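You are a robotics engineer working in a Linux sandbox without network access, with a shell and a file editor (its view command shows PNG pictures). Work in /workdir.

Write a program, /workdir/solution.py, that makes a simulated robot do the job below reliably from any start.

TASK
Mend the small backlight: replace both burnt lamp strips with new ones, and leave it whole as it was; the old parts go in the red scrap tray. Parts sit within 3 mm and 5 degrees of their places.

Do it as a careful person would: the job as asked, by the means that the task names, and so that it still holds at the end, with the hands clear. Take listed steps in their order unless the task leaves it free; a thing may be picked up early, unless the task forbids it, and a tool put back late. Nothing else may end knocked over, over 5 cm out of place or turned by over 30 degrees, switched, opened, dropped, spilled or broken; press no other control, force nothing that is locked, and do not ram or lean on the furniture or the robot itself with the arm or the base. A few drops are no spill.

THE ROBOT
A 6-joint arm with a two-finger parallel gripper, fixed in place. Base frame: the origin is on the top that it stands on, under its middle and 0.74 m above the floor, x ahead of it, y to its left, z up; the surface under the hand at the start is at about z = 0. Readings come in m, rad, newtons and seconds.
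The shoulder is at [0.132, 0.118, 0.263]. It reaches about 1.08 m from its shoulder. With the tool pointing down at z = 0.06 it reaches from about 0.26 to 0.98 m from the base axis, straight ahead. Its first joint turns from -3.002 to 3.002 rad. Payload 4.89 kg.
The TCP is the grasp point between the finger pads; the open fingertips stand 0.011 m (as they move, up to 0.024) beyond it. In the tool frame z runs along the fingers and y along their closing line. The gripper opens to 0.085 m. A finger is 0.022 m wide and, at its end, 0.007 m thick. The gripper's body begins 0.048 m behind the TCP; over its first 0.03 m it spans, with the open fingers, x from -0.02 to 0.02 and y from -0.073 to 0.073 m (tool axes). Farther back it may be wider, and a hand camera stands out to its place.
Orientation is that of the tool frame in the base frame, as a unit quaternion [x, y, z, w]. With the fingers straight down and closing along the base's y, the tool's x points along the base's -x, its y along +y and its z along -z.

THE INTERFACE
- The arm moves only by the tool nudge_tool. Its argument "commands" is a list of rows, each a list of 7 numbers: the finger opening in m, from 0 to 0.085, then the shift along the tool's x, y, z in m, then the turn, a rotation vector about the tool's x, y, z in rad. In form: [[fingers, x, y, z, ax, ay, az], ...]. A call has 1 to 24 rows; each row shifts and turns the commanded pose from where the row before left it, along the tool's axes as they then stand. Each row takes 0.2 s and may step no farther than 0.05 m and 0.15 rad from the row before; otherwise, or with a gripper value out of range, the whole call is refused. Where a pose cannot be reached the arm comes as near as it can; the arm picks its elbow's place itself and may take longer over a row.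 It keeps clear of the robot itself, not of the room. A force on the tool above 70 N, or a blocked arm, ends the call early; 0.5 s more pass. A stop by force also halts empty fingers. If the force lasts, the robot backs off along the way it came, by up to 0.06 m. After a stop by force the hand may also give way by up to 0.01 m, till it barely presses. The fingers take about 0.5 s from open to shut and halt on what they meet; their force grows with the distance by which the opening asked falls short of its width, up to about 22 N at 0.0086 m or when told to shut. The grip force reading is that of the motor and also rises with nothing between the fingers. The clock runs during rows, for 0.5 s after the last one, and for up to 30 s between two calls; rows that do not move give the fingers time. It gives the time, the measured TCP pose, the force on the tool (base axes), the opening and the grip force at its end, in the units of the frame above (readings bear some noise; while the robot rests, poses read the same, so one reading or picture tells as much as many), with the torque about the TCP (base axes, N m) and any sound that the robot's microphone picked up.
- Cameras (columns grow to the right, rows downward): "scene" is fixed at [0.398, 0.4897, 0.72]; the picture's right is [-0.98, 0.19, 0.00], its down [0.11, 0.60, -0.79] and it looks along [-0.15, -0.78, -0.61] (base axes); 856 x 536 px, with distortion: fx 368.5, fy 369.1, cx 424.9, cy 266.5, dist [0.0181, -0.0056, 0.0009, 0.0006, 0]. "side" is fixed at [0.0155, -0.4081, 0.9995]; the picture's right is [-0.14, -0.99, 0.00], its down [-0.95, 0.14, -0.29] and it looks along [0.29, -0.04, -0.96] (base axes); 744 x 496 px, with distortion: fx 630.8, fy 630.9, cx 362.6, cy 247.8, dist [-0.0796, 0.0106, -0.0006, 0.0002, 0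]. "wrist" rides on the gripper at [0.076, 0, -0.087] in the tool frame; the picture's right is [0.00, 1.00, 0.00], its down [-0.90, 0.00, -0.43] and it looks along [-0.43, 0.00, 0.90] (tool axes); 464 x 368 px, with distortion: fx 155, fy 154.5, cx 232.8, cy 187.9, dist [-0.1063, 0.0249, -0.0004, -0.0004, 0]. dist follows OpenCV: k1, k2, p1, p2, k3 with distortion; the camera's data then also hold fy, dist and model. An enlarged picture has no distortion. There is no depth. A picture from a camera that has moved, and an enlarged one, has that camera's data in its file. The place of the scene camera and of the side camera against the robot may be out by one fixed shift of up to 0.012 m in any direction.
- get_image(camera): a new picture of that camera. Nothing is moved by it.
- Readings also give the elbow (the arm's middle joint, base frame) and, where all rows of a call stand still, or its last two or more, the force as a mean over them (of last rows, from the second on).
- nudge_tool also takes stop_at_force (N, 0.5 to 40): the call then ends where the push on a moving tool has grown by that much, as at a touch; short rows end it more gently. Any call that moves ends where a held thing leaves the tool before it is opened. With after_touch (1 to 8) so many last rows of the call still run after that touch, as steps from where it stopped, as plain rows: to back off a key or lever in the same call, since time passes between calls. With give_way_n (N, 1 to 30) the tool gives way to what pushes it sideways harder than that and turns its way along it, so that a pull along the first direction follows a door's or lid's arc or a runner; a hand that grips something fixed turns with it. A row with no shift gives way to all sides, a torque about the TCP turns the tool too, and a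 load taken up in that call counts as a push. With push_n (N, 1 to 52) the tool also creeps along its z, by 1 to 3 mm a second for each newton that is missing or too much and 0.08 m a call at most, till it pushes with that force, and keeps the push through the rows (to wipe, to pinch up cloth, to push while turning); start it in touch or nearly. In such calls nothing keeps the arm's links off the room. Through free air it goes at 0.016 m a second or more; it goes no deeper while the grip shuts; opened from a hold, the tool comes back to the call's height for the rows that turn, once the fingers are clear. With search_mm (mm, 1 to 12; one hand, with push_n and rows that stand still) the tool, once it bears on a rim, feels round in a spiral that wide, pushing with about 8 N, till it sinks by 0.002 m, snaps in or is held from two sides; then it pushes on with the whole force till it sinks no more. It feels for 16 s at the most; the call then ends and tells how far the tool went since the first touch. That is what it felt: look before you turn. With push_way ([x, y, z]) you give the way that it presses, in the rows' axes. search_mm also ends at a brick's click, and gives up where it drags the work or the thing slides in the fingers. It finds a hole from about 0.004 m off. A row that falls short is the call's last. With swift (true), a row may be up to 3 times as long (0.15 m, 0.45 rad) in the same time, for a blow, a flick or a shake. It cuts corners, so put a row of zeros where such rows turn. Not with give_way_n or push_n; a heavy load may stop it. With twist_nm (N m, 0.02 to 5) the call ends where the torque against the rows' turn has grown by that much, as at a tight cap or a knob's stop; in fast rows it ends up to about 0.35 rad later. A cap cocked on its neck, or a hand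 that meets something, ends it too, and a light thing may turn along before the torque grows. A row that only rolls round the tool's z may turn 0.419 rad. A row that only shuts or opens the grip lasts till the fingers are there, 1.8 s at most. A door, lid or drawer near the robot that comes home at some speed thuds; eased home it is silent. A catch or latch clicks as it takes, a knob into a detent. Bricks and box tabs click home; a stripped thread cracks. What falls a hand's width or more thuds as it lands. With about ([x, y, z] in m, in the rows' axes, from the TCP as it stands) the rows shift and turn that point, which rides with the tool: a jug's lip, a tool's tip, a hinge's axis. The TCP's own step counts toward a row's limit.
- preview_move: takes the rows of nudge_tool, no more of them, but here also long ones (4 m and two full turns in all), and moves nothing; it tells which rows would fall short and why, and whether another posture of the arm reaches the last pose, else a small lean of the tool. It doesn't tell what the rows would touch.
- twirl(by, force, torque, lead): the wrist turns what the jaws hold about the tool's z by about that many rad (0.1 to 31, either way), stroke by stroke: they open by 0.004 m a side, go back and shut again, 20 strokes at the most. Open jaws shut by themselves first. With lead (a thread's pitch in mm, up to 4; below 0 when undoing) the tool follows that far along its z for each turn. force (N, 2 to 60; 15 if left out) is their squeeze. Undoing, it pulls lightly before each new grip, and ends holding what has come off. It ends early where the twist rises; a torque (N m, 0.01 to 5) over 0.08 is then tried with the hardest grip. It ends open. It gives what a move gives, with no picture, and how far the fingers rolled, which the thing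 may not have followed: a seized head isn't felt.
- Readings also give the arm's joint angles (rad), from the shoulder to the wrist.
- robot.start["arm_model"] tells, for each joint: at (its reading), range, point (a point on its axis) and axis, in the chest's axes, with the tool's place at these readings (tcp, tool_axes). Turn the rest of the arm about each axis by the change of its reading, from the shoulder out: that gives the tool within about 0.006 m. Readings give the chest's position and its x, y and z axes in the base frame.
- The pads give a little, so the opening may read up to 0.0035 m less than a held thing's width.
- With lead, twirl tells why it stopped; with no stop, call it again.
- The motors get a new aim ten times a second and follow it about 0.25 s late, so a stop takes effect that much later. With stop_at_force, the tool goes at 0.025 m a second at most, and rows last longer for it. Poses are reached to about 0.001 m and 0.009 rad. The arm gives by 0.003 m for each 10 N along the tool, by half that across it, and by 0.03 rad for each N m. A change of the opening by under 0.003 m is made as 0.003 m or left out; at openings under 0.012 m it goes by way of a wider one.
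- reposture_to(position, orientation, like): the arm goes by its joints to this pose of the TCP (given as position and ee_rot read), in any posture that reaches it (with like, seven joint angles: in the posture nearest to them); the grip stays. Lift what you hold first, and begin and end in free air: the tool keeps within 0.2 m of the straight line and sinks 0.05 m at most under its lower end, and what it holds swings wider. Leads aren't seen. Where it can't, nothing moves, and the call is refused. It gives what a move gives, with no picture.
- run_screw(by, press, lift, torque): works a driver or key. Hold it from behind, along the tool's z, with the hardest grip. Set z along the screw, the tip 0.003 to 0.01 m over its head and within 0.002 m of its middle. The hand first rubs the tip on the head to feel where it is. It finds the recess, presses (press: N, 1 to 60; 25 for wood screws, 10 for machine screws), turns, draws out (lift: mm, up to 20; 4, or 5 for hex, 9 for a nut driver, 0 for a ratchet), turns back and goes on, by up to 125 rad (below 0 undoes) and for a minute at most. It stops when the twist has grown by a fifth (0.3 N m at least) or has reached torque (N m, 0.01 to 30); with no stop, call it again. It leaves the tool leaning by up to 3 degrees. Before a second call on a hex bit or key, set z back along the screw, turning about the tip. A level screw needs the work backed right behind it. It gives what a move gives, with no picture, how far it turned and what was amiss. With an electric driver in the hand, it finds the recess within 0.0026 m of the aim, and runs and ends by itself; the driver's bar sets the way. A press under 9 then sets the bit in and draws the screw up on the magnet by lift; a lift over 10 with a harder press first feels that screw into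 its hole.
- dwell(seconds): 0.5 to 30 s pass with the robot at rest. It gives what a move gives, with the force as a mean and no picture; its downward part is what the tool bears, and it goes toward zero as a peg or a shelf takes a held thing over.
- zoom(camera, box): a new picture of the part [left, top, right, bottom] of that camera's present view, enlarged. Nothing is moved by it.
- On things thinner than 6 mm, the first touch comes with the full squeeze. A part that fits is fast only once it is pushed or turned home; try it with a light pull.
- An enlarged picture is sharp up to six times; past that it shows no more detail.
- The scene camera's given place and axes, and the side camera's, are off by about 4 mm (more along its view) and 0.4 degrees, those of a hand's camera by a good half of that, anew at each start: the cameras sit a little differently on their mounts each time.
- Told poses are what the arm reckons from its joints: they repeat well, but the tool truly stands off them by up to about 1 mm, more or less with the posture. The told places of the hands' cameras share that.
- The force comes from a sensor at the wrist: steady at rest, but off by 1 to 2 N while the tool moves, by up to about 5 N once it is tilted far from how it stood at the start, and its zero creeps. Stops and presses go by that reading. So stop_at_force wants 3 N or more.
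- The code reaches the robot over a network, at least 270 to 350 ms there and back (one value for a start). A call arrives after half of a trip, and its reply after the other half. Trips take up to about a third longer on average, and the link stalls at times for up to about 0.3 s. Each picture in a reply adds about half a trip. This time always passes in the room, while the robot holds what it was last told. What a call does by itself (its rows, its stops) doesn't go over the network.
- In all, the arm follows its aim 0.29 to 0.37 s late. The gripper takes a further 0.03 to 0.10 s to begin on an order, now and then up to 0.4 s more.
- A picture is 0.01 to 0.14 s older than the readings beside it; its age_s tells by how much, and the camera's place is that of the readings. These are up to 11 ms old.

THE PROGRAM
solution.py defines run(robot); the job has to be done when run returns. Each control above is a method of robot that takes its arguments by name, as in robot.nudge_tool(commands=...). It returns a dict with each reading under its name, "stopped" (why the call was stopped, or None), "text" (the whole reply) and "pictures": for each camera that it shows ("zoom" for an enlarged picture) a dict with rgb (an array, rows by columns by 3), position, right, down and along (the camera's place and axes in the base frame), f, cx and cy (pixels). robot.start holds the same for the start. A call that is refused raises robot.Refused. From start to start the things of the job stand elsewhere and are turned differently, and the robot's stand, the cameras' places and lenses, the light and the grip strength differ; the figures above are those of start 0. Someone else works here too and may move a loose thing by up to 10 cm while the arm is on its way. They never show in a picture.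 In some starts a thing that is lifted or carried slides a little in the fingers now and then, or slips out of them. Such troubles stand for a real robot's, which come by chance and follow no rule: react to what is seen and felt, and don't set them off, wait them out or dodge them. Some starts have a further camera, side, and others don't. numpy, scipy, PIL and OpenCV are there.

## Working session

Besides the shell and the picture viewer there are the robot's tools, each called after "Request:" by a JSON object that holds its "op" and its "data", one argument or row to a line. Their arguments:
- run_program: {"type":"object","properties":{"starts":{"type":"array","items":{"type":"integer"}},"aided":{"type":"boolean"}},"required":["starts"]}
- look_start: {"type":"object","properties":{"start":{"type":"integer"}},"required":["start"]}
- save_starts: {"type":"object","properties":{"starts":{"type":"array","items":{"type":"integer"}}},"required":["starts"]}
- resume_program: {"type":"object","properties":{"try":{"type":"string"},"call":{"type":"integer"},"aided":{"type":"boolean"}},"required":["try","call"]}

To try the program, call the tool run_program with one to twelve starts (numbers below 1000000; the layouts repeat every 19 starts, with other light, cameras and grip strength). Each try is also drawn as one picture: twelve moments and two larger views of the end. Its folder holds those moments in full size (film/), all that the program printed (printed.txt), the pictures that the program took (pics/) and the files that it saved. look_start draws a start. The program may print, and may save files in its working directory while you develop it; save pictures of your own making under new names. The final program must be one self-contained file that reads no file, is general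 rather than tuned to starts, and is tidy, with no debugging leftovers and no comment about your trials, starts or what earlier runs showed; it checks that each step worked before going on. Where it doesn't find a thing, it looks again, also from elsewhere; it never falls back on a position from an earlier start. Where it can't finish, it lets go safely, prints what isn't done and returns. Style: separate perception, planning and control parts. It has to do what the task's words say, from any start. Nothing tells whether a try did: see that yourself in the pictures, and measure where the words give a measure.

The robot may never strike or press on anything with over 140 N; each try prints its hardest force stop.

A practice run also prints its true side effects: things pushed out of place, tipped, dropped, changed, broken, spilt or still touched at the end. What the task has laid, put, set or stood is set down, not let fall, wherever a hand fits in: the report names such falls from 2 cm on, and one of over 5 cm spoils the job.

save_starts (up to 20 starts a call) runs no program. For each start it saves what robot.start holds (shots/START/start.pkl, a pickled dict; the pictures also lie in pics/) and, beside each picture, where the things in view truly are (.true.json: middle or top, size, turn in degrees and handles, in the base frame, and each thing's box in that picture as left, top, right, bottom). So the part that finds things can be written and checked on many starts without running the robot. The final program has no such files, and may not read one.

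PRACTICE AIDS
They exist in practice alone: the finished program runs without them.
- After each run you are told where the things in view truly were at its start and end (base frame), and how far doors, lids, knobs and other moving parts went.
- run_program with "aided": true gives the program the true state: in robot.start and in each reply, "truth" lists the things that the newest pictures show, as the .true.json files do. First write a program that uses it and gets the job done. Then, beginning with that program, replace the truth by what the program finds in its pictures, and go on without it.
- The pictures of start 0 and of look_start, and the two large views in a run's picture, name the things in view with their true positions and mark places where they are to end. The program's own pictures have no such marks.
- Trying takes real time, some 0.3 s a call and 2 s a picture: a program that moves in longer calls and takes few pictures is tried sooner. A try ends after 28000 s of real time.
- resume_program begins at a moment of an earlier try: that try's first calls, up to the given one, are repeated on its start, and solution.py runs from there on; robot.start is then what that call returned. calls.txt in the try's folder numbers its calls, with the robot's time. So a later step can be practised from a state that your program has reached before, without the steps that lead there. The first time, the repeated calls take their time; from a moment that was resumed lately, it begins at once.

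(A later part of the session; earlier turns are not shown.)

View /workdir/tmp/all_side.png

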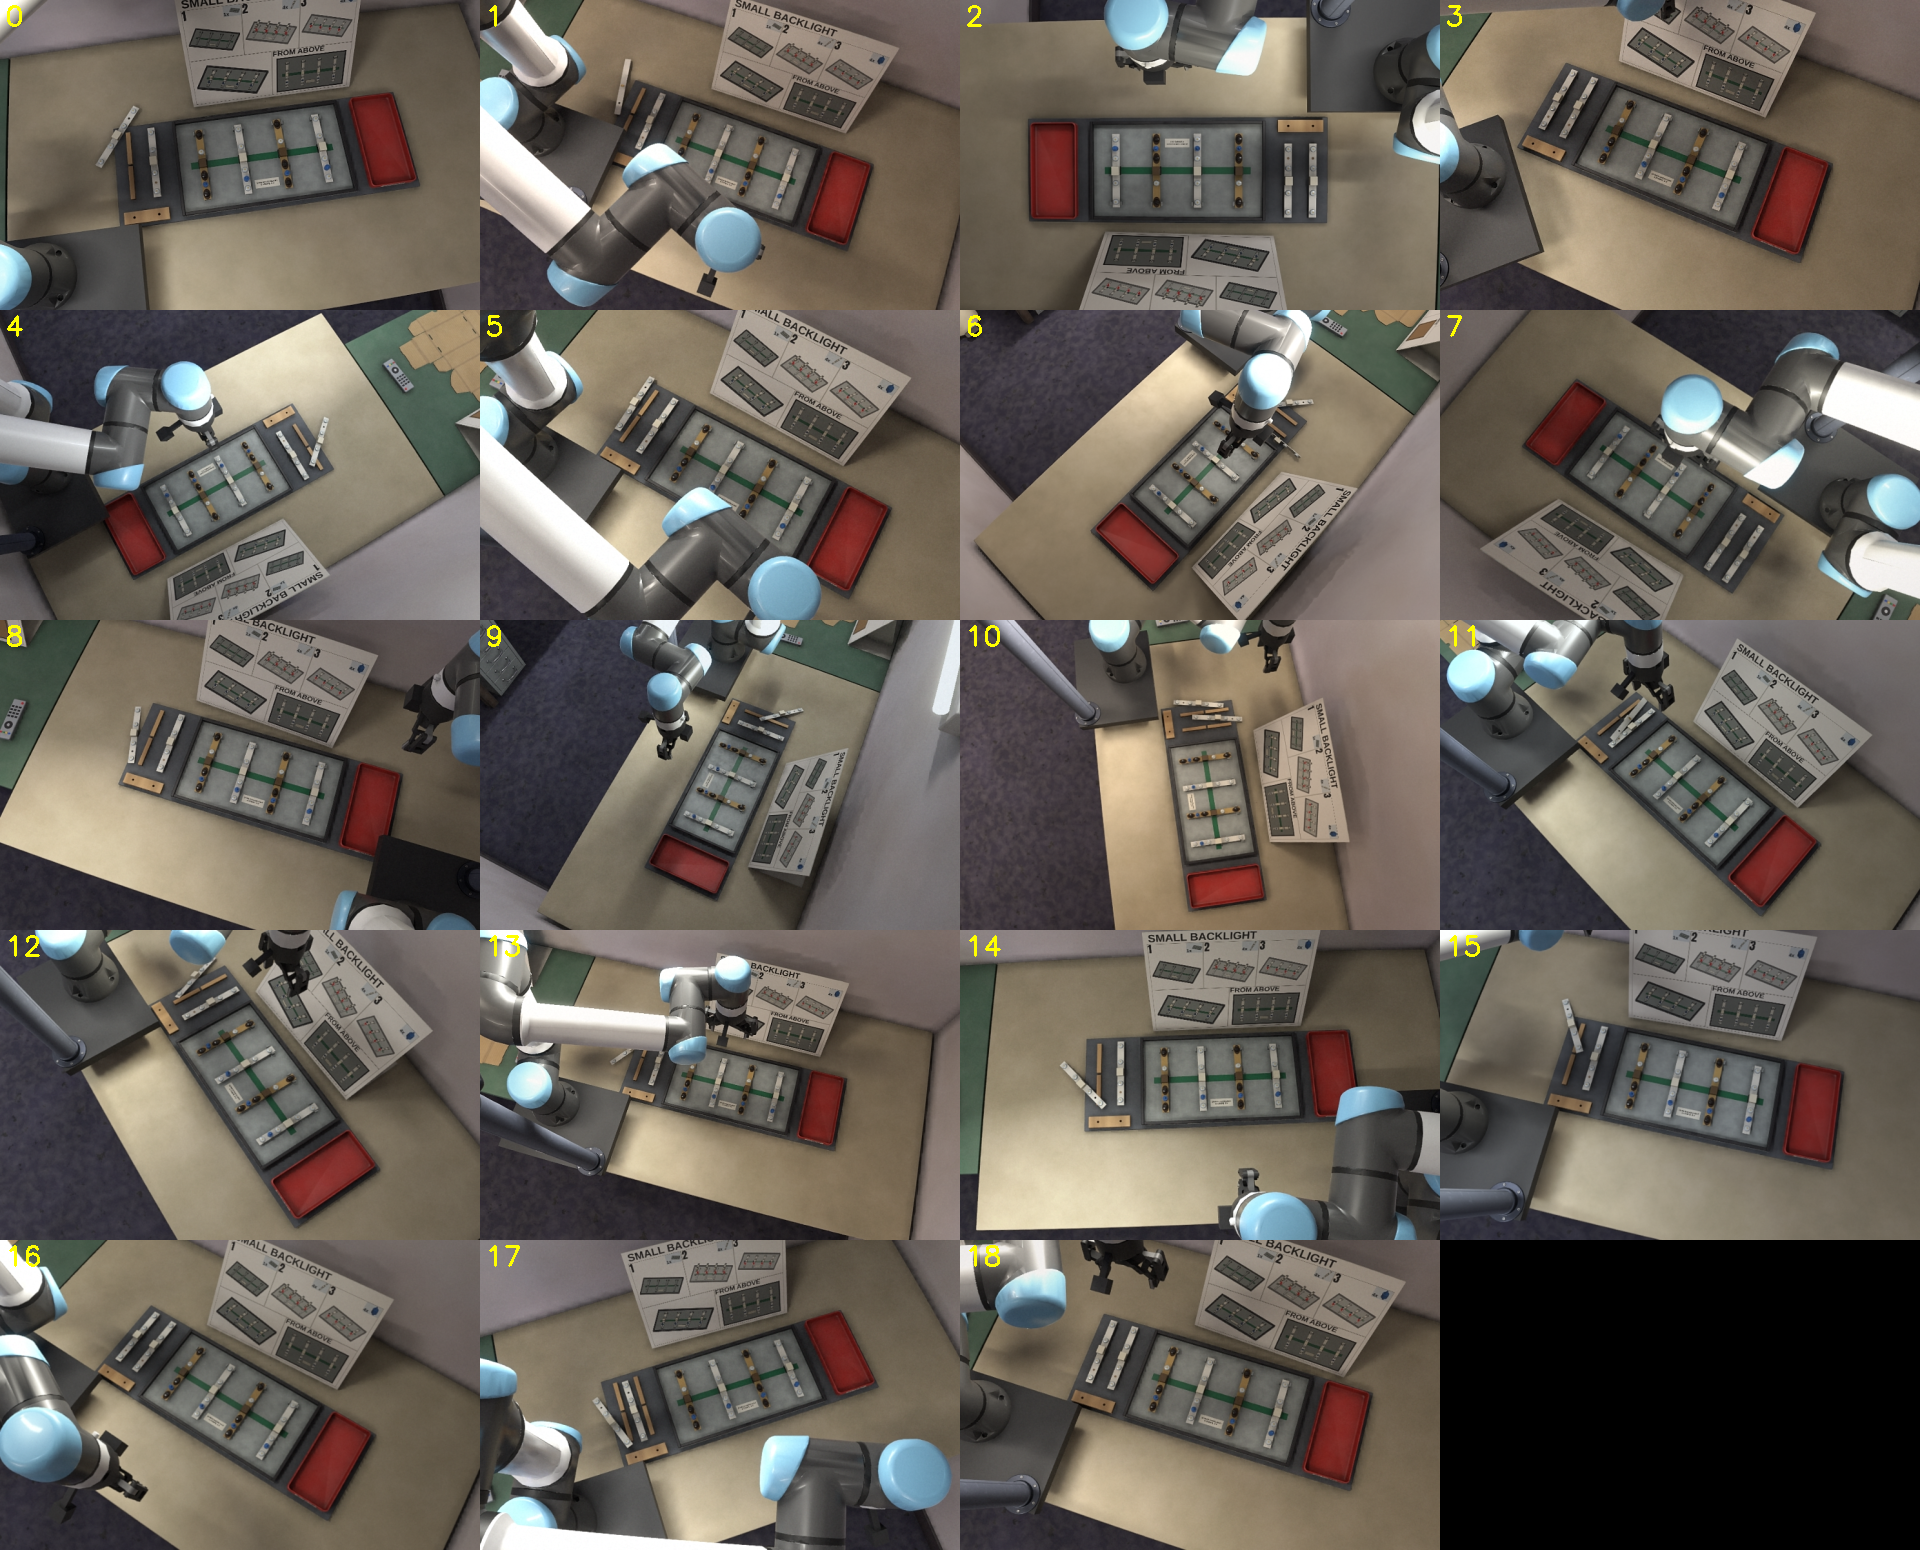

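View /workdir/tmp/all_scene.png

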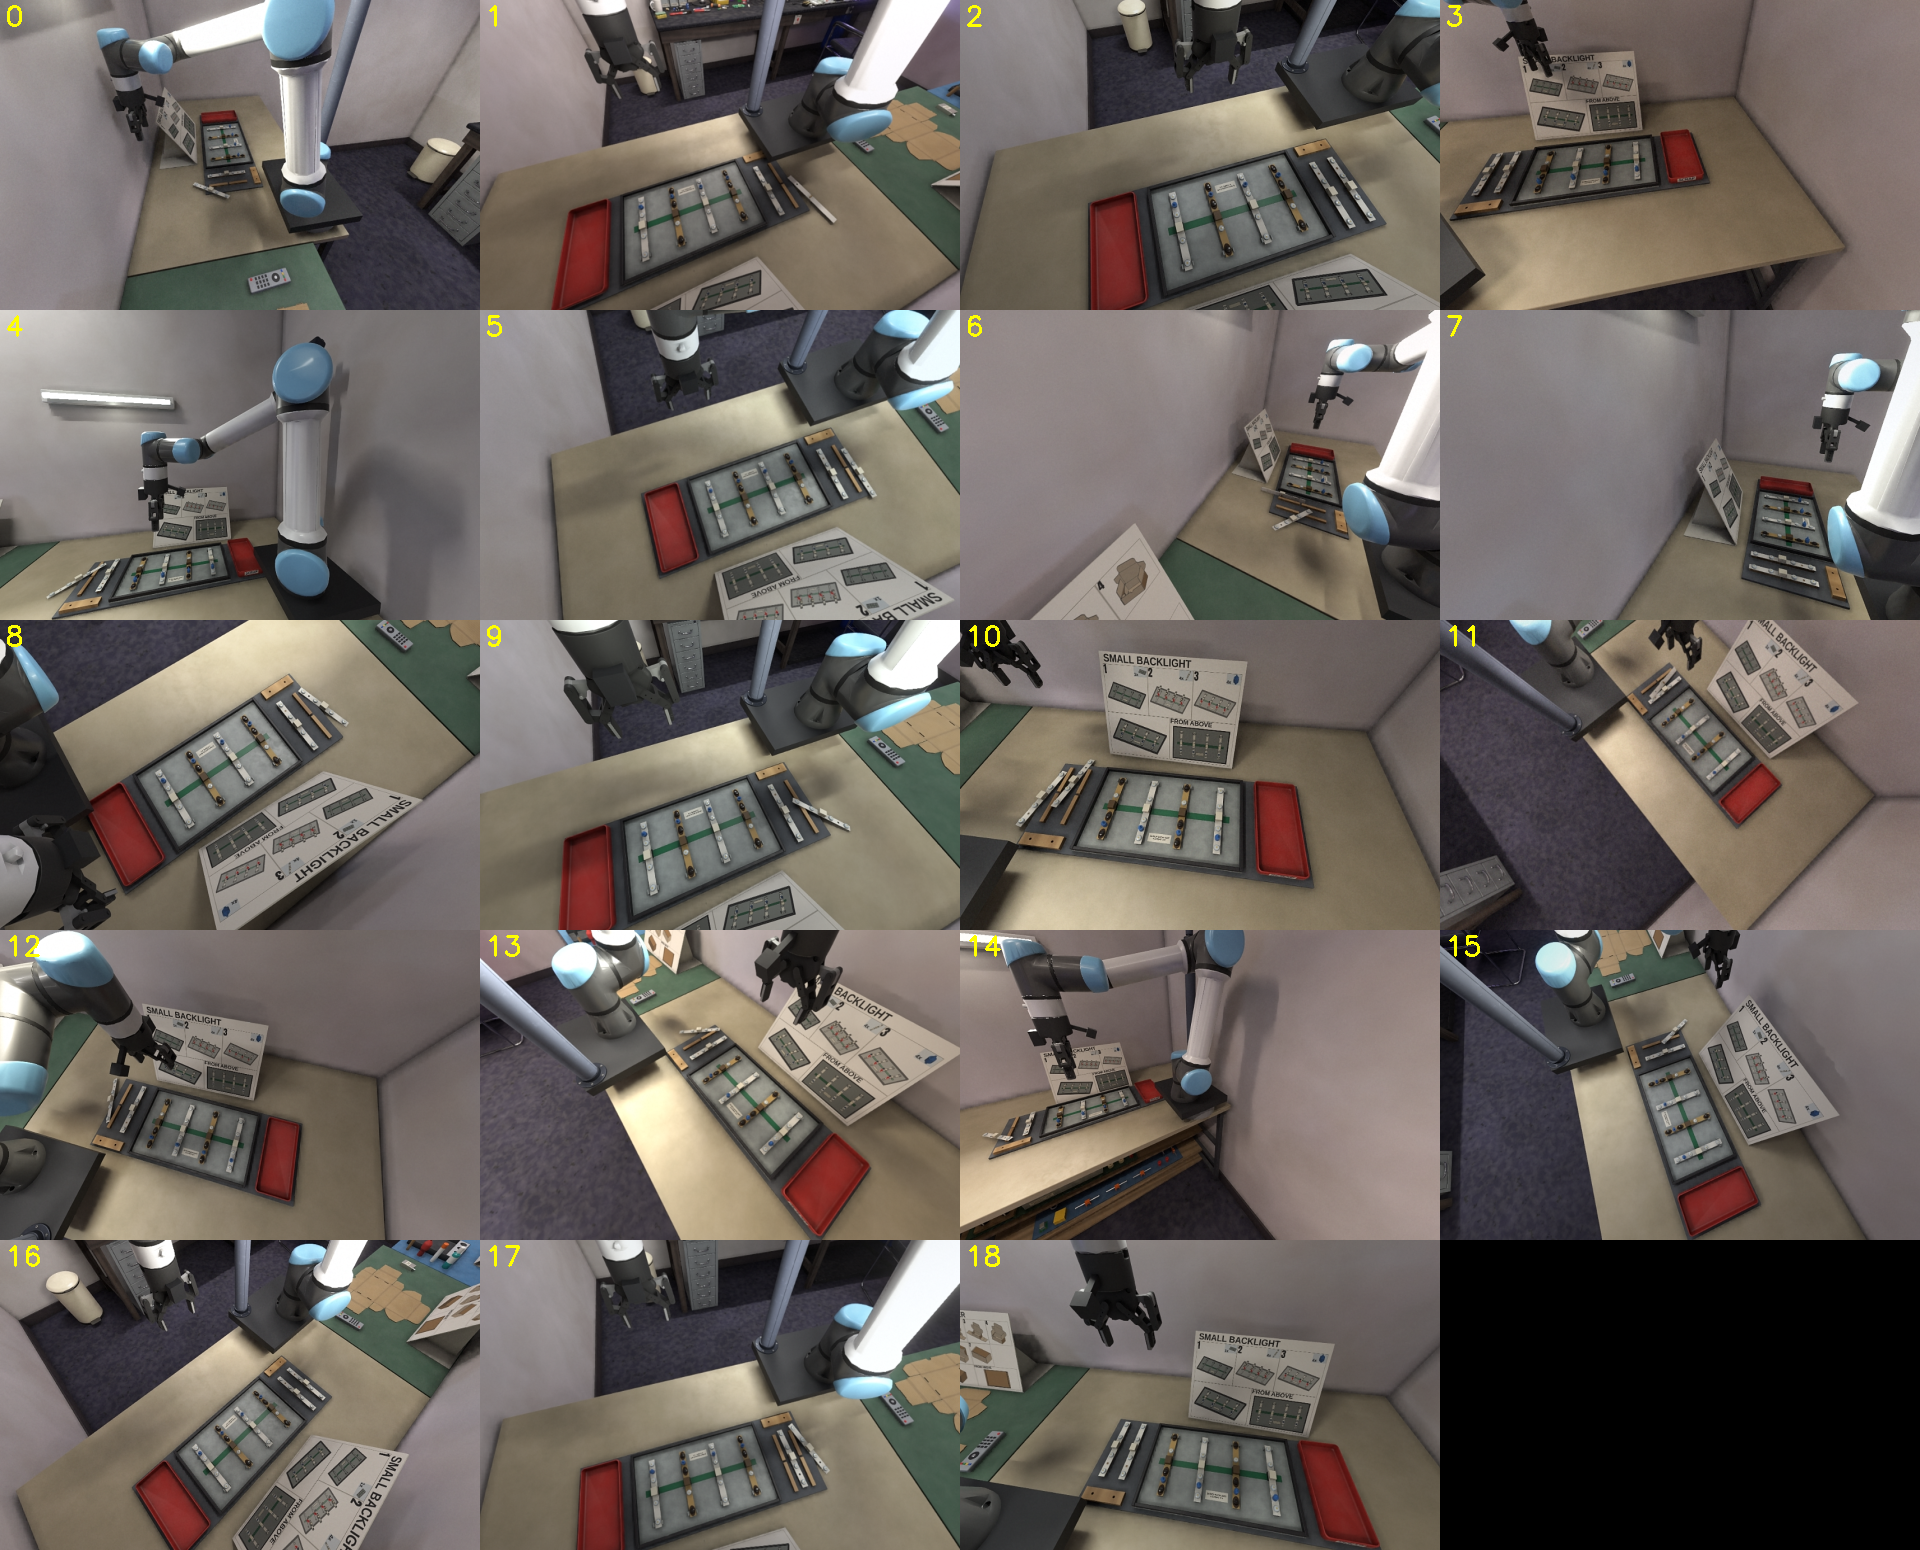

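```bash
cd /workdir; cat > solution.py <<'EOF'
import numpy as np, cv2
def save(r,name,cam='zoom'):
    cv2.imwrite(name+'.png', r['pictures'][cam]['rgb'][:,:,::-1])
    print(name,{k:(v if k!='rgb' else v.shape) for k,v in r['pictures'][cam].items()})
def run(robot):
    print([m for m in dir(robot) if not m.startswith('_')])
    print(robot.start.get('truth'))
    r=robot.zoom(camera='scene',box=[400,130,720,380]); save(r,'leaf'); print(r['text']); print(r.keys())
    r=robot.zoom(camera='scene',box=[330,360,520,510]); save(r,'a')
    r=robot.zoom(camera='scene',box=[470,370,660,520]); save(r,'b')
    r=robot.zoom(camera='scene',box=[190,330,380,480]); save(r,'c')
    r=robot.zoom(camera='side',box=[200,100,350,280]); save(r,'d')
    r=robot.zoom(camera='side',box=[300,130,450,310]); save(r,'e')
    r=robot.zoom(camera='wrist',box=[132,100,332,300]); save(r,'f')
    r=robot.get_image(camera='wrist'); print(r['text'])
    r=robot.nudge_tool(commands=[[0.03,0,0,0,0,0,0]]*3); print(r['text'], r['pictures'].keys())
EOF
```

```text
(no output)
```

Request:
{"op": "run_program", "data": {
  "starts": [18],
  "aided": true
}}

```text
start 18: the program ran to its end; ended at 6 s after 9 calls; force stops 0; side effects: none; picture: runs/002_start18/film.png
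truly, at the start (base frame, m): white lamp strip middle [0.317, -0.19, 0.022], turned -90.0 degrees; spacer peg middle [0.236, -0.37, 0.03], turned -90.0 degrees; white lamp strip middle [0.292, -0.47, 0.025], turned -90.0 degrees; spacer peg middle [0.236, -0.47, 0.03], turned -90.0 degrees; white lamp strip middle [0.317, -0.25, 0.022], turned -90.0 degrees; spacer peg middle [0.236, -0.57, 0.03], turned -90.0 degrees; white lamp strip middle [0.292, -0.67, 0.025], turned -90.0 degrees; spacer peg middle [0.236, -0.67, 0.03], turned -90.0 degrees; burnt lamp strip middle [0.292, -0.37, 0.025], turned -90.0 degrees; burnt lamp strip middle [0.292, -0.57, 0.025], turned -90.0 degrees; scrap tray top [0.292, -0.825, 0.012], turned -90.0 degrees; backlight pan middle [0.292, -0.52, 0.017], turned -90.0 degrees; grey job board middle [0.292, -0.525, 0.01], turned -90.0 degrees; leaflet middle [0.554, -0.612, 0.133], turned -93.0 degrees
truly, at the end (base frame, m): white lamp strip middle [0.317, -0.19, 0.022], turned -90.0 degrees; spacer peg middle [0.236, -0.37, 0.03], turned -90.0 degrees; white lamp strip middle [0.292, -0.47, 0.025], turned -90.0 degrees; spacer peg middle [0.236, -0.47, 0.03], turned -90.0 degrees; white lamp strip middle [0.317, -0.25, 0.022], turned -90.0 degrees; spacer peg middle [0.236, -0.57, 0.03], turned -90.0 degrees; white lamp strip middle [0.292, -0.67, 0.025], turned -90.0 degrees; spacer peg middle [0.236, -0.67, 0.03], turned -90.0 degrees; burnt lamp strip middle [0.292, -0.37, 0.025], turned -90.0 degrees; burnt lamp strip middle [0.292, -0.57, 0.025], turned -90.0 degrees; scrap tray top [0.292, -0.825, 0.012], turned -90.0 degrees; backlight pan middle [0.292, -0.52, 0.017], turned -90.0 degrees; grey job board middle [0.292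, -0.525, 0.01], turned -90.0 degrees; leaflet middle [0.554, -0.612, 0.133], turned -93.0 degrees
z': [0.0, 0.265]}]
leaf {'position': array([ 0.0592, -0.4987,  0.5587]), 'right': array([ 0.1406, -0.9901,  0.    ]), 'down': array([-0.7007, -0.0995, -0.7065]), 'along': array([ 0.6995,  0.0993, -0.7077]), 'f': 697.4, 'cx': 140.8, 'cy': 293.0, 'age_s': 0.043, 'rgb': (537, 856, 3)}
2.15 times; it has an f, cx and cy of its own
dict_keys(['stopped', 'text', '2.15 times; it has an f, cx and cy of its own', 'truth', 'pictures'])
a {'position': array([ 0.0592, -0.4987,  0.5587]), 'right': array([ 0.1406, -0.9901,  0.    ]), 'down': array([-0.7007, -0.0995, -0.7065]), 'along': array([ 0.6995,  0.0993, -0.7077]), 'f': 1175.8, 'cx': 427.7, 'cy': -337.9, 'age_s': 0.029, 'rgb': (537, 856, 3)}
b {'position': array([ 0.0592, -0.4987,  0.5587]), 'right': array([ 0.1406, -0.9901,  0.    ]), 'down': array([-0.7007, -0.0995, -0.7065]), 'along': array([ 0.6995,  0.0993, -0.7077]), 'f': 1172.0, 'cx': -73.5, 'cy': -369.9, 'age_s': 0.038, 'rgb': (537, 856, 3)}
c {'position': array([ 0.0592, -0.4987,  0.5587]), 'right': array([ 0.1406, -0.9901,  0.    ]), 'down': array([-0.7007, -0.0995, -0.7065]), 'along': array([ 0.6995,  0.0993, -0.7077]), 'f': 1168.9, 'cx': 929.4, 'cy': -226.8, 'age_s': 0.036, 'rgb': (537, 856, 3)}
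d {'position': array([ 0.0428, -0.5339,  1.0146]), 'right': array([ 0.31  , -0.9507,  0.    ]), 'down': array([-0.9226, -0.3009, -0.2413]), 'along': array([ 0.2294,  0.0748, -0.9705]), 'f': 1703.9, 'cx': 615.5, 'cy': 411.0, 'age_s': 0.035, 'rgb': (500, 744, 3)}
e {'position': array([ 0.0428, -0.5339,  1.0146]), 'right': array([ 0.31  , -0.9507,  0.    ]), 'down': array([-0.9226, -0.3009, -0.2413]), 'along': array([ 0.2294,  0.0748, -0.9705]), 'f': 1712.9, 'cx': 337.4, 'cy': 327.6, 'age_s': 0.024, 'rgb': (500, 744, 3)}
f {'position': array([ 0.3063, -0.301 ,  0.438 ]), 'right': array([1.0e-04, 1.0e+00, 1.6e-03]), 'down': array([ 9.024e-01, -7.000e-04,  4.310e-01]), 'along': array([ 0.431 ,  0.0014, -0.9024]), 'f': 264.9, 'cx': 233.3, 'cy': 162.4, 'age_s': 0.043, 'rgb': (374, 464, 3)}
taken
clock: 6.1
position: [0.3814, -0.3003, 0.3509]
ee_rot: [0.001, 1.0, 0.001, 0.001]
contact_force: [-0.2, 0.3, 0.2]
mean force: [-0.07, -0.03, 0.01]
ft_torque: [-0.04, -0.02, 0.0]
width: 0.0302
gripper_force: 0.0
joint angles: [-1.061, -0.147, 0.0, 1.951, 1.801, 1.569, -1.059]
elbow: [0.0361, 0.058, 0.683]
joints allow a turn about the tool's z of: [4.014, -1.92]
chest position: [-0.0, -0.0001, 0.263]
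chest axes: [[1.0, 0.0, 0.0], [0.0, 1.0, 0.0], [0.0, 0.0, 1.0]] dict_keys([])
```

```bash
cd /workdir; ls -R runs/002_start18 | head -50; cat runs/002_start18/calls.txt; head -c 1500 runs/002_start18/printed.txt; cd runs/002_start18; python3 -c "
import cv2,numpy as np
a=[cv2.imread(n+'.png') for n in 'leaf a b c'.split()]
cv2.imwrite('../../tmp/m.png',np.vstack([np.hstack(a[:2]),np.hstack(a[2:])]))"
```

```text
runs/002_start18:
a.png
b.png
c.png
calls.txt
d.png
e.png
f.png
film
film.png
leaf.png
pics
printed.txt
solution.py

runs/002_start18/film:
00_0s.png
01_0s.png
02_0s.png
03_6s.png
04_6s.png
05_6s.png
06_6s.png
07_6s.png
08_6s.png
09_6s.png
10_6s.png
11_6s.png

runs/002_start18/pics:
000_scene.json
000_scene.png
000_side.json
000_side.png
000_wrist.json
000_wrist.png
001_zoom.json
001_zoom.png
002_zoom.json
002_zoom.png
003_zoom.json
003_zoom.png
004_zoom.json
004_zoom.png
005_zoom.json
005_zoom.png
006_zoom.json
006_zoom.png
007_zoom.json
007_zoom.png
1 0.2 s zoom
2 0.8 s zoom
3 1.3 s zoom
4 1.8 s zoom
5 2.4 s zoom
6 2.9 s zoom
7 3.4 s zoom
8 3.9 s get_image
9 6.1 s nudge_tool
['Refused', 'start']
[{'name': 'white lamp strip', 'centre': [0.317, -0.19, 0.022], 'size': [0.018, 0.186, 0.02], 'yaw': -90.0, 'tilt': 0, 'foot_top_z': [0.012, 0.032]}, {'name': 'spacer peg', 'centre': [0.236, -0.37, 0.03], 'size': [0.013, 0.013, 0.03], 'yaw': -90.0, 'tilt': 0, 'foot_top_z': [0.014, 0.045]}, {'name': 'white lamp strip', 'centre': [0.292, -0.47, 0.025], 'size': [0.018, 0.186, 0.02], 'yaw': -90.0, 'tilt': 0, 'foot_top_z': [0.015, 0.035]}, {'name': 'spacer peg', 'centre': [0.236, -0.47, 0.03], 'size': [0.013, 0.013, 0.03], 'yaw': -90.0, 'tilt': 0, 'foot_top_z': [0.014, 0.045]}, {'name': 'white lamp strip', 'centre': [0.317, -0.25, 0.022], 'size': [0.018, 0.186, 0.02], 'yaw':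 -90.0, 'tilt': 0, 'foot_top_z': [0.012, 0.032]}, {'name': 'spacer peg', 'centre': [0.236, -0.57, 0.03], 'size': [0.013, 0.013, 0.03], 'yaw': -90.0, 'tilt': 0, 'foot_top_z': [0.014, 0.045]}, {'name': 'white lamp strip', 'centre': [0.292, -0.67, 0.025], 'size': [0.018, 0.186, 0.02], 'yaw': -90.0, 'tilt': 0, 'foot_top_z': [0.015, 0.035]}, {'name': 'spacer peg', 'centre': [0.236, -0.67, 0.03], 'size': [0.013, 0.013, 0.03], 'yaw': -90.0, 'tilt': 0, 'foot_top_z': [0.014, 0.045]}, {'name': 'burnt lamp strip', 'centre': [0.292, -0.37, 0.025], 'size': [0.018, 0.186, 0.02], 'yaw': -90.0, 'tilt': 0, 'foot_top_z': [0.015, 0.035]}, {'name': 'burnt lamp strip', 'centre': [0.292, -0.57, 0.025], 'size': [0.018, 0.186, 0.02], 'yaw': -90.0, 'tilt': 0, 'foot_top_z': [0.015, 0.035]}, {'name': 'scrap tray', 'to
```

View /workdir/tmp/m.png

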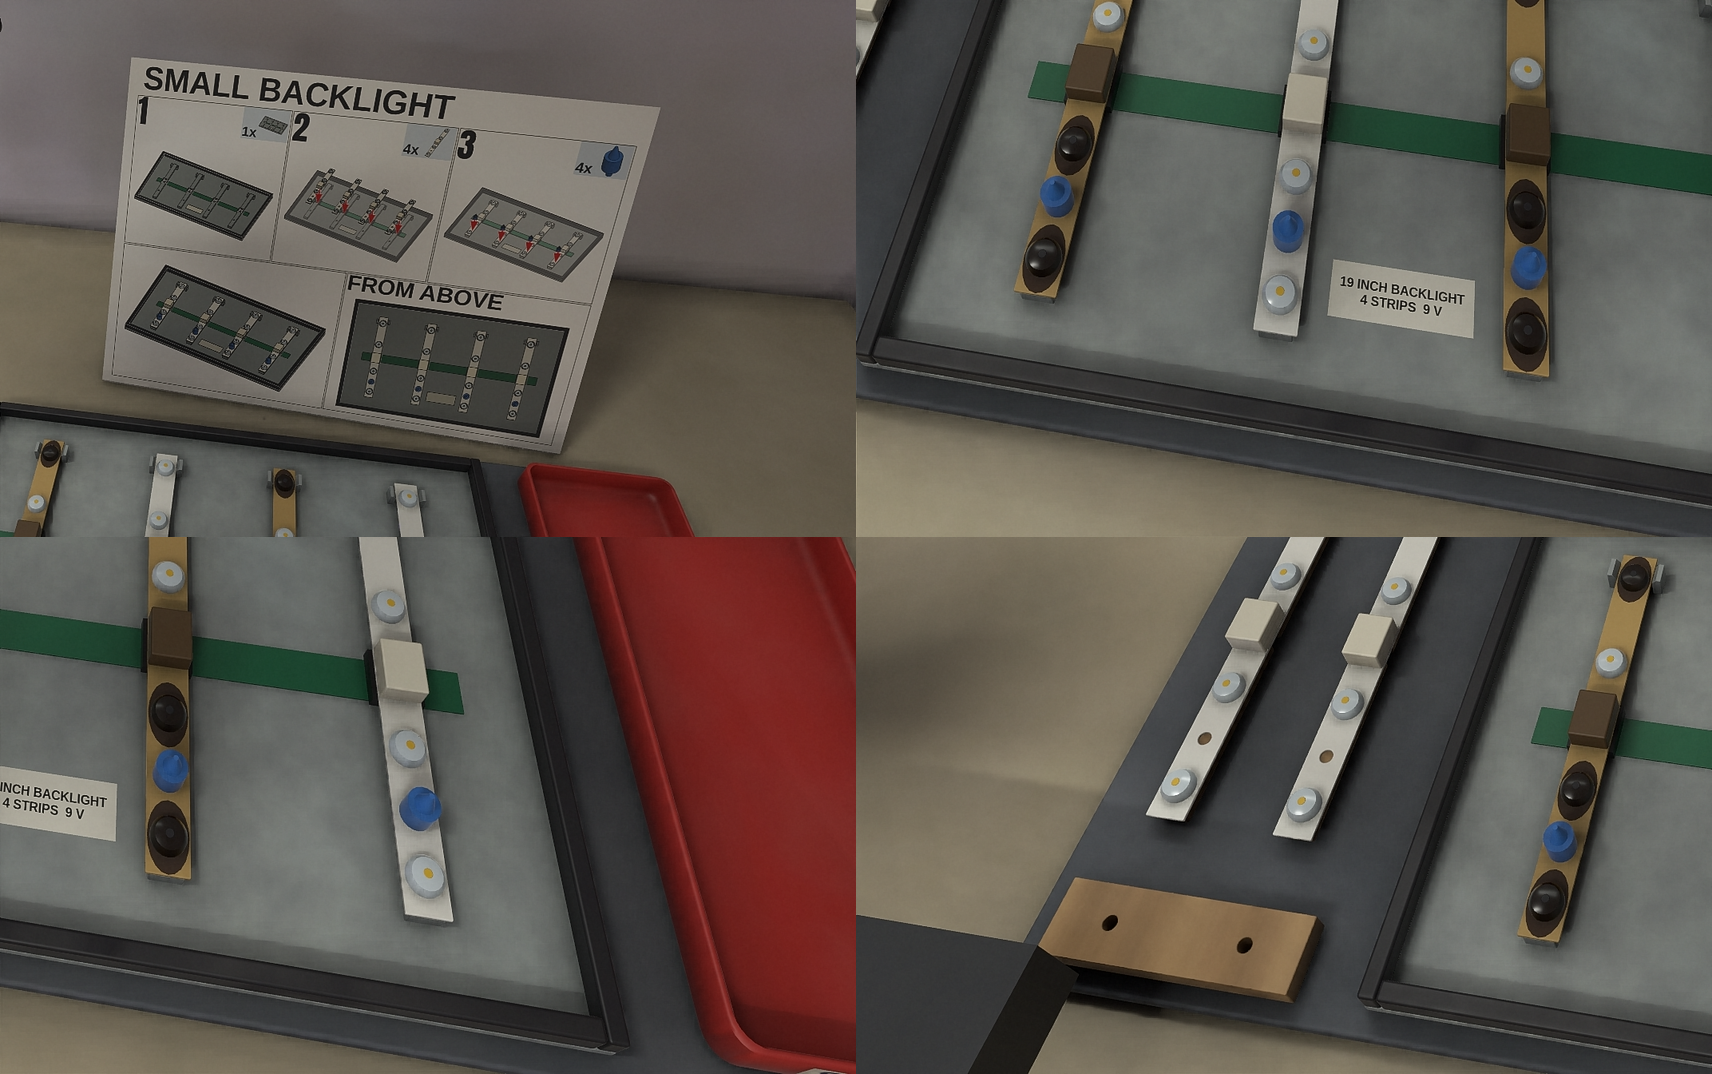

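Request:
{"op": "save_starts", "data": {
  "starts": [19,20,21,22,23,24,25,26,27,28,29,30,31,32,33,34,35,36,37]
}}

```text
shots/19: start.pkl, pics/000_scene.true.json, pics/000_wrist.true.json, pics/000_side.true.json
shots/20: start.pkl, pics/000_scene.true.json, pics/000_wrist.true.json, pics/000_side.true.json
shots/21: start.pkl, pics/000_scene.true.json, pics/000_wrist.true.json, pics/000_side.true.json
shots/22: start.pkl, pics/000_scene.true.json, pics/000_wrist.true.json, pics/000_side.true.json
shots/23: start.pkl, pics/000_scene.true.json, pics/000_wrist.true.json, pics/000_side.true.json
shots/24: start.pkl, pics/000_scene.true.json, pics/000_wrist.true.json, pics/000_side.true.json
shots/25: start.pkl, pics/000_scene.true.json, pics/000_wrist.true.json, pics/000_side.true.json
shots/26: start.pkl, pics/000_scene.true.json, pics/000_wrist.true.json, pics/000_side.true.json
shots/27: start.pkl, pics/000_scene.true.json, pics/000_wrist.true.json, pics/000_side.true.json
shots/28: start.pkl, pics/000_scene.true.json, pics/000_wrist.true.json, pics/000_side.true.json
shots/29: start.pkl, pics/000_scene.true.json, pics/000_wrist.true.json, pics/000_side.true.json
shots/30: start.pkl, pics/000_scene.true.json, pics/000_wrist.true.json, pics/000_side.true.json
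shots/31: start.pkl, pics/000_scene.true.json, pics/000_wrist.true.json, pics/000_side.true.json
shots/32: start.pkl, pics/000_scene.true.json, pics/000_wrist.true.json, pics/000_side.true.json
shots/33: start.pkl, pics/000_scene.true.json, pics/000_wrist.true.json, pics/000_side.true.json
shots/34: start.pkl, pics/000_scene.true.json, pics/000_wrist.true.json, pics/000_side.true.json
shots/35: start.pkl, pics/000_scene.true.json, pics/000_wrist.true.json, pics/000_side.true.json
shots/36: start.pkl, pics/000_scene.true.json, pics/000_wrist.true.json, pics/000_side.true.json
shots/37: start.pkl, pics/000_scene.true.json, pics/000_wrist.true.json, pics/000_side.true.json
```

```bash
cd /workdir; cat > tmp/ls.py <<'EOF'
import pickle,numpy as np,json,os,sys
for i in map(int,sys.argv[1:]):
    s=pickle.load(open(f'shots/{i}/start.pkl','rb'))
    seen={}
    for c in s['pictures']:
        for t in json.load(open(f'shots/{i}/pics/000_{c}.true.json'))['things']:
            seen[(t['name'],tuple(t.get('centre',t.get('top'))))]=t
    b=[k[1] for k in seen if k[0]=='burnt lamp strip']
    tr=[(k[1],seen[k]['yaw']) for k in seen if k[0]=='scrap tray']
    print(i,i%19,''.join(c[:2] for c in s['pictures']),s['position'],tr,[(k[1],seen[k]['yaw'],seen[k]['tilt']) for k in seen if k[0]=='white lamp strip' and k[1][2]!=0.025])
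EOF
python3 tmp/ls.py $(seq 19 37)
```

```text
19 0 scwrsi [0.474, -0.3495, 0.2462] [((0.292, -0.825, 0.012), -90.0)] [((0.401, -0.163, 0.018), 55.0, 0), ((0.317, -0.25, 0.022), -90.0, 0)]
20 1 scwrsi [0.2956, -0.5307, 0.3214] [((0.192, -0.825, 0.012), -90.0)] [((0.292, -0.125, 0.01), 104.0, 180), ((0.217, -0.25, 0.022), -90.0, 0)]
21 2 scwrsi [0.3708, -0.2619, 0.3218] [((0.292, -0.825, 0.012), -90.0)] [((0.317, -0.19, 0.022), -90.0, 0), ((0.317, -0.25, 0.022), -90.0, 0)]
22 3 scwrsi [0.4182, 0.2431, 0.2737] [((0.719, -0.306, 0.012), -45.0)] [((0.288, 0.161, 0.022), -45.0, 0), ((0.33, 0.118, 0.022), -45.0, 0)]
23 4 scwrsi [0.4382, -0.0299, 0.2594] [((0.175, -0.292, 0.012), 180.0)] [((0.856, -0.319, 0.015), 130.0, 9), ((0.75, -0.317, 0.022), 180.0, 0)]
24 5 scwrsi [0.4327, -0.2241, 0.2677] [((0.292, -0.775, 0.012), -90.0)] [((0.344, -0.108, 0.018), 92.0, 0), ((0.317, -0.2, 0.022), -90.0, 0)]
25 6 scwrsi [0.2854, -0.4485, 0.3471] [((0.292, -0.825, 0.012), -90.0)] [((0.338, -0.144, 0.015), 142.0, 9), ((0.395, -0.277, 0.017), -107.0, 90)]
26 7 scwrsi [0.3387, -0.2945, 0.3293] [((0.292, -0.775, 0.012), -90.0)] [((0.317, -0.14, 0.022), -90.0, 0), ((0.317, -0.2, 0.022), -90.0, 0)]
27 8 scwrsi [0.515, 0.0264, 0.2995] [((0.175, -0.292, 0.012), -180.0)] [((0.862, -0.315, 0.01), -163.0, 4), ((0.75, -0.317, 0.022), -180.0, 0)]
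28 9 scwrsi [0.5704, -0.1859, 0.2491] [((0.292, -0.825, 0.012), -90.0)] [((0.364, -0.145, 0.017), 135.0, 18), ((0.317, -0.25, 0.022), -90.0, 0)]
29 10 scwrsi [0.2897, -0.5552, 0.2905] [((0.292, -0.825, 0.012), -90.0)] [((0.3, -0.153, 0.018), -102.0, 0), ((0.361, -0.22, 0.018), 81.0, 5)]
30 11 scwrsi [0.3583, -0.2969, 0.3423] [((0.292, -0.825, 0.012), -90.0)] [((0.331, -0.22, 0.022), 100.0, 139), ((0.317, -0.25, 0.022), -90.0, 0)]
31 12 scwrsi [0.4331, -0.3209, 0.3164] [((0.292, -0.775, 0.012), -90.0)] [((0.33, -0.091, 0.013), 114.0, 25), ((0.317, -0.2, 0.022), -90.0, 0)]
32 13 scwrsi [0.1258, -0.5784, 0.2955] [((0.292, -0.825, 0.012), -90.0)] [((0.343, -0.141, 0.014), 50.0, 10), ((0.317, -0.25, 0.022), -90.0, 0)]
33 14 scwrsi [0.2516, -0.5327, 0.3177] [((0.175, -0.292, 0.012), -180.0)] [((0.856, -0.289, 0.015), -137.0, 9), ((0.75, -0.317, 0.022), 180.0, 0)]
34 15 scwrsi [0.3511, -0.5199, 0.3215] [((0.292, -0.825, 0.012), -90.0)] [((0.398, -0.16, 0.018), 122.0, 9), ((0.317, -0.25, 0.022), -90.0, 0)]
35 16 scwrsi [0.2162, -0.5342, 0.3119] [((0.292, -0.825, 0.012), -90.0)] [((0.317, -0.19, 0.022), -90.0, 0), ((0.317, -0.25, 0.022), -90.0, 0)]
36 17 scwrsi [0.4461, -0.3432, 0.3055] [((0.292, -0.825, 0.012), -90.0)] [((0.299, -0.153, 0.018), 111.0, 9), ((0.31, -0.221, 0.018), 92.0, 0)]
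37 18 scwrsi [0.4269, -0.4638, 0.3299] [((0.292, -0.825, 0.012), -90.0)] [((0.317, -0.19, 0.022), -90.0, 0), ((0.317, -0.25, 0.022), -90.0, 0)]
```

```bash
cd /workdir; mkdir -p dev; cat > dev/lib0.py <<'EOF'
import numpy as np, cv2, pickle
from scipy.spatial.transform import Rotation as Rot
np.set_printoptions(precision=4,suppress=True,linewidth=200)
def down(xdir):
    x=np.array([xdir[0],xdir[1],0.]); x/=np.linalg.norm(x); z=np.array([0,0,-1.]); return np.column_stack([x,np.cross(z,x),z])
class A:
    def __init__(s,robot):
        s.r=robot; s.take(robot.start); s.g=min(0.085,s.w); s.p=s.mp.copy(); s.R=s.mR.copy(); s.log=[]
    def take(s,r):
        s.last=r
        if 'position' in r:
            s.mp=np.array(r['position']); s.mR=Rot.from_quat(r['ee_rot']).as_matrix(); s.w=r['width']; s.F=np.array(r['contact_force']); s.q=np.array(r['joint angles'])
    def sync(s): s.p=s.mp.copy(); s.R=s.mR.copy()
    def go(s,p=None,R=None,g=None,step=0.04,rs=0.14,hold=0,tag='',**kw):
        p=s.p if p is None else np.array(p,float); R=s.R if R is None else R
        if g is not None: s.g=g
        rv=Rot.from_matrix(s.R.T@R).as_rotvec()
        n=max(1,int(np.ceil(np.linalg.norm(p-s.p)/step)),int(np.ceil(np.linalg.norm(rv)/rs)))
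        rows=[]; Rc=s.R; d=(p-s.p)/n
        for i in range(n):
            rows.append([s.g,*map(float,Rc.T@d),*map(float,rv/n)]); Rc=Rc@Rot.from_rotvec(rv/n).as_matrix()
        rows+=[[s.g,0,0,0,0,0,0]]*hold
        for i in range(0,len(rows),24):
            r=s.r.nudge_tool(commands=rows[i:i+24],**kw); s.take(r)
            if r['stopped']: break
        s.p,s.R=p,R
        print(f"{tag:10s} t={r['clock']} cmd={p} err={(s.mp-p)*1e3} rot={Rot.from_matrix(s.mR@R.T).as_rotvec()} F={s.F} T={r['ft_torque']} w={s.w} gf={r['gripper_force']} stop={r['stopped']}", {k:v for k,v in r.items() if k not in KNOWN})
        if r['stopped']: s.sync()
        return r
    def pic(s,name,cam='wrist',box=None):
        r=s.r.get_image(camera=cam) if box is None else s.r.zoom(camera=cam,box=[int(b) for b in box])
        p=r['pictures'][cam if box is None else 'zoom']
        cv2.imwrite(name+'.png',p['rgb'][:,:,::-1])
        pickle.dump(dict(pic=p,mp=s.mp,mR=s.mR,p=s.p,R=s.R,truth=r.get('truth'),w=s.w),open(name+'.pkl','wb'))
        return p
    def zoom_at(s,name,P,half,cam='wrist'):
        if cam=='wrist':
            c=s.r.start['pictures']['wrist'] if 'wrist' in s.r.start.get('pictures',{}) else None
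            C=s.mp+s.mR@[0.076,0,-0.087]; M=np.array([[0,1,0],[-0.9025,0,-0.4308],[-0.4308,0,0.9025]])@s.mR.T; f,cx,cy,k=155,232.8,187.9,-0.1063
        else:
            c=s.cams[cam]; C=c['position']; M=np.array([c['right'],c['down'],c['along']]); f,cx,cy,k=c['f'],c['cx'],c['cy'],c['dist'][0]
        X=M@(np.array(P)-C); x=X[:2]/X[2]; x=x*(1+k*x@x); u=x*f+[cx,cy]; h=half*f/X[2]
        return s.pic(name,cam,[u[0]-h,u[1]-h*0.7,u[0]+h,u[1]+h*0.7])
KNOWN={'stopped','text','clock','position','ee_rot','contact_force','ft_torque','width','gripper_force','joint angles','elbow','chest position','chest axes','truth','pictures',"joints allow a turn about the tool's z of"}
EOF
cat > dev/e1.py <<'EOF'
def run(robot):
    a=A(robot); a.cams=robot.start['pictures']
    R=down([-1,0])
    a.go([0.292,-0.37,0.20],R,g=0.03,tag='over'); a.pic('w0')
    a.go([0.292,-0.37,0.08],tag='low',hold=2); a.pic('w1')
    a.zoom_at('z1',[0.292,-0.37,0.03],0.04)
    a.zoom_at('z2',[0.236,-0.37,0.03],0.04)
    a.go([0.236,-0.37,0.07],tag='peg',hold=2)
    a.go([0.236,-0.37,0.05],tag='peg',hold=2,step=0.01)
    a.pic('w2')
    a.zoom_at('z3',[0.236,-0.37,0.04],0.03)
    a.zoom_at('s3',[0.236,-0.37,0.04],0.05,'scene')
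    a.go([0.236,-0.37,0.042],tag='peg',hold=2,step=0.01,stop_at_force=5)
    a.go(g=0.0,tag='shut',hold=2)
    a.zoom_at('z4',[0.236,-0.37,0.04],0.03)
    a.zoom_at('s4',[0.236,-0.37,0.04],0.05,'scene')
    for i in range(8):
        a.go(a.p+[0,0,0.002],tag='pull',hold=2)
    a.go(a.p+[0,0,0.02],tag='up',hold=2)
    a.zoom_at('z5',a.p,0.03)
    a.zoom_at('s5',a.p-[0,0,0.02],0.05,'scene')
    a.zoom_at('z6',[0.236,-0.37,0.02],0.03)
    a.go([0.19,-0.25,0.10],tag='block',hold=2)
    a.pic('w3')
    a.zoom_at('z7',[0.18,-0.22,0.02],0.07)
EOF
cat dev/lib0.py dev/e1.py > solution.py
```

```text
(no output)
```

Request:
{"op": "run_program", "data": {
  "starts": [18],
  "aided": true
}}

```text
start 18: the program ran to its end; ended at 34 s after 30 calls; force stops 0; side effects: backlight burnt1 is still touched; picture: runs/004_start18/film.png
truly, at the start (base frame, m): white lamp strip middle [0.317, -0.19, 0.022], turned -90.0 degrees; spacer peg middle [0.236, -0.37, 0.03], turned -90.0 degrees; white lamp strip middle [0.292, -0.47, 0.025], turned -90.0 degrees; spacer peg middle [0.236, -0.47, 0.03], turned -90.0 degrees; white lamp strip middle [0.317, -0.25, 0.022], turned -90.0 degrees; spacer peg middle [0.236, -0.57, 0.03], turned -90.0 degrees; white lamp strip middle [0.292, -0.67, 0.025], turned -90.0 degrees; spacer peg middle [0.236, -0.67, 0.03], turned -90.0 degrees; burnt lamp strip middle [0.292, -0.37, 0.025], turned -90.0 degrees; burnt lamp strip middle [0.292, -0.57, 0.025], turned -90.0 degrees; scrap tray top [0.292, -0.825, 0.012], turned -90.0 degrees; backlight pan middle [0.292, -0.52, 0.017], turned -90.0 degrees; grey job board middle [0.292, -0.525, 0.01], turned -90.0 degrees; leaflet middle [0.554, -0.612, 0.133],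 turned -93.0 degrees
truly, at the end (base frame, m): white lamp strip middle [0.317, -0.19, 0.022], turned -90.0 degrees; spacer peg middle [0.189, -0.25, 0.087], turned -94.0 degrees; white lamp strip middle [0.292, -0.47, 0.025], turned -90.0 degrees; spacer peg middle [0.236, -0.47, 0.03], turned -90.0 degrees; white lamp strip middle [0.317, -0.25, 0.022], turned -90.0 degrees; spacer peg middle [0.236, -0.57, 0.03], turned -90.0 degrees; white lamp strip middle [0.292, -0.67, 0.025], turned -90.0 degrees; spacer peg middle [0.236, -0.67, 0.03], turned -90.0 degrees; burnt lamp strip middle [0.246, -0.25, 0.083], turned -90.0 degrees; burnt lamp strip middle [0.292, -0.57, 0.025], turned -90.0 degrees; scrap tray top [0.292, -0.825, 0.012], turned -90.0 degrees; grey job board middle [0.292, -0.525, 0.01], turned -90.0 degrees; backlight pan middle [0.292, -0.52, 0.017], turned -90.0 degrees
0.2 0.3 0.3] rot=[ 0.    -0.004 -0.002] F=[ 0.1 -0.3  0.4] T=[0.05, 0.02, 0.02] w=0.0299 gf=0.0 stop=None {'mean force': [0.4, -0.04, 0.22]}
peg        t=12.8 cmd=[ 0.236 -0.37   0.042] err=[-0.1  0.2  0.1] rot=[ 0.    -0.004 -0.002] F=[ 0.5 -0.1  0.3] T=[0.02, 0.08, 0.01] w=0.0299 gf=0.1 stop=None {'mean force': [0.41, -0.22, 0.27]}
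shut       t=14.6 cmd=[ 0.236 -0.37   0.042] err=[-0.1  0.2  0.1] rot=[ 0.    -0.002 -0.002] F=[ 0.4 -0.3  0.6] T=[0.03, 0.06, 0.01] w=0.018 gf=29.0 stop=None {'mean force': [0.4, -0.27, 0.48], 'heard': 'pop'}
pull       t=17.2 cmd=[ 0.236 -0.37   0.044] err=[-0.1  0.2 -1.7] rot=[ 0.    -0.002 -0.002] F=[ 0.5 -0.7 -4.9] T=[0.04, 0.07, 0.01] w=0.018 gf=28.5 stop=None {'mean force': [0.48, -1.09, -4.91]}
pull       t=18.7 cmd=[ 0.236 -0.37   0.046] err=[-0.1  0.5 -1.4] rot=[ 0.    -0.002 -0.002] F=[ 0.2 -0.2 -6. ] T=[0.02, 0.07, 0.01] w=0.018 gf=28.9 stop=None {'mean force': [0.16, -0.52, -6.19]}
pull       t=20.3 cmd=[ 0.236 -0.37   0.048] err=[ 0.1  0.1 -0.3] rot=[ 0.    -0.002 -0.002] F=[ 0.4  0.2 -1.1] T=[0.03, 0.09, 0.0] w=0.018 gf=28.9 stop=None {'mean force': [0.16, -0.25, -2.72]}
pull       t=21.8 cmd=[ 0.236 -0.37   0.05 ] err=[ 0.   0.1 -0.4] rot=[ 0.    -0.002 -0.002] F=[ 0.3  0.  -0.6] T=[0.02, 0.05, -0.01] w=0.018 gf=28.5 stop=None {'mean force': [0.15, 0.07, -0.56], 'heard': 'pop'}
pull       t=23.4 cmd=[ 0.236 -0.37   0.052] err=[-0.1  0.  -0.3] rot=[ 0.    -0.002 -0.002] F=[ 0.2 -0.4 -0.4] T=[0.08, 0.04, 0.01] w=0.018 gf=28.2 stop=None {'mean force': [0.11, -0.3, -0.7]}
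pull       t=24.9 cmd=[ 0.236 -0.37   0.054] err=[0.  0.2 0.3] rot=[ 0.    -0.002 -0.002] F=[ 0.1  0.3 -0.8] T=[-0.03, 0.02, 0.0] w=0.018 gf=28.5 stop=None {'mean force': [0.33, 0.12, -0.56]}
pull       t=26.5 cmd=[ 0.236 -0.37   0.056] err=[0.  0.2 0.1] rot=[ 0.    -0.002 -0.002] F=[ 0.4  0.  -1. ] T=[0.01, 0.05, 0.0] w=0.018 gf=29.1 stop=None {'mean force': [0.3, -0.02, -0.71]}
pull       t=28.1 cmd=[ 0.236 -0.37   0.058] err=[ 0.   0.2 -0. ] rot=[ 0.    -0.002 -0.002] F=[ 0.5 -0.2 -0.5] T=[0.03, 0.07, 0.01] w=0.018 gf=28.8 stop=None {'mean force': [0.33, 0.1, -0.8]}
up         t=29.6 cmd=[ 0.236 -0.37   0.078] err=[ 0.   0.3 -0.2] rot=[ 0.    -0.002 -0.002] F=[ 0.2  0.  -0.8] T=[0.01, 0.04, 0.0] w=0.018 gf=28.7 stop=None {'mean force': [0.03, 0.37, -0.44]}
block      t=33.3 cmd=[ 0.19 -0.25  0.1 ] err=[ 0.1  0.3 -0.3] rot=[ 0.002  0.002 -0.002] F=[ 0.2 -0.2 -0.3] T=[0.05, 0.02, 0.0] w=0.018 gf=28.7 stop=None {'mean force': [-0.1, 0.36, -0.31]}
```

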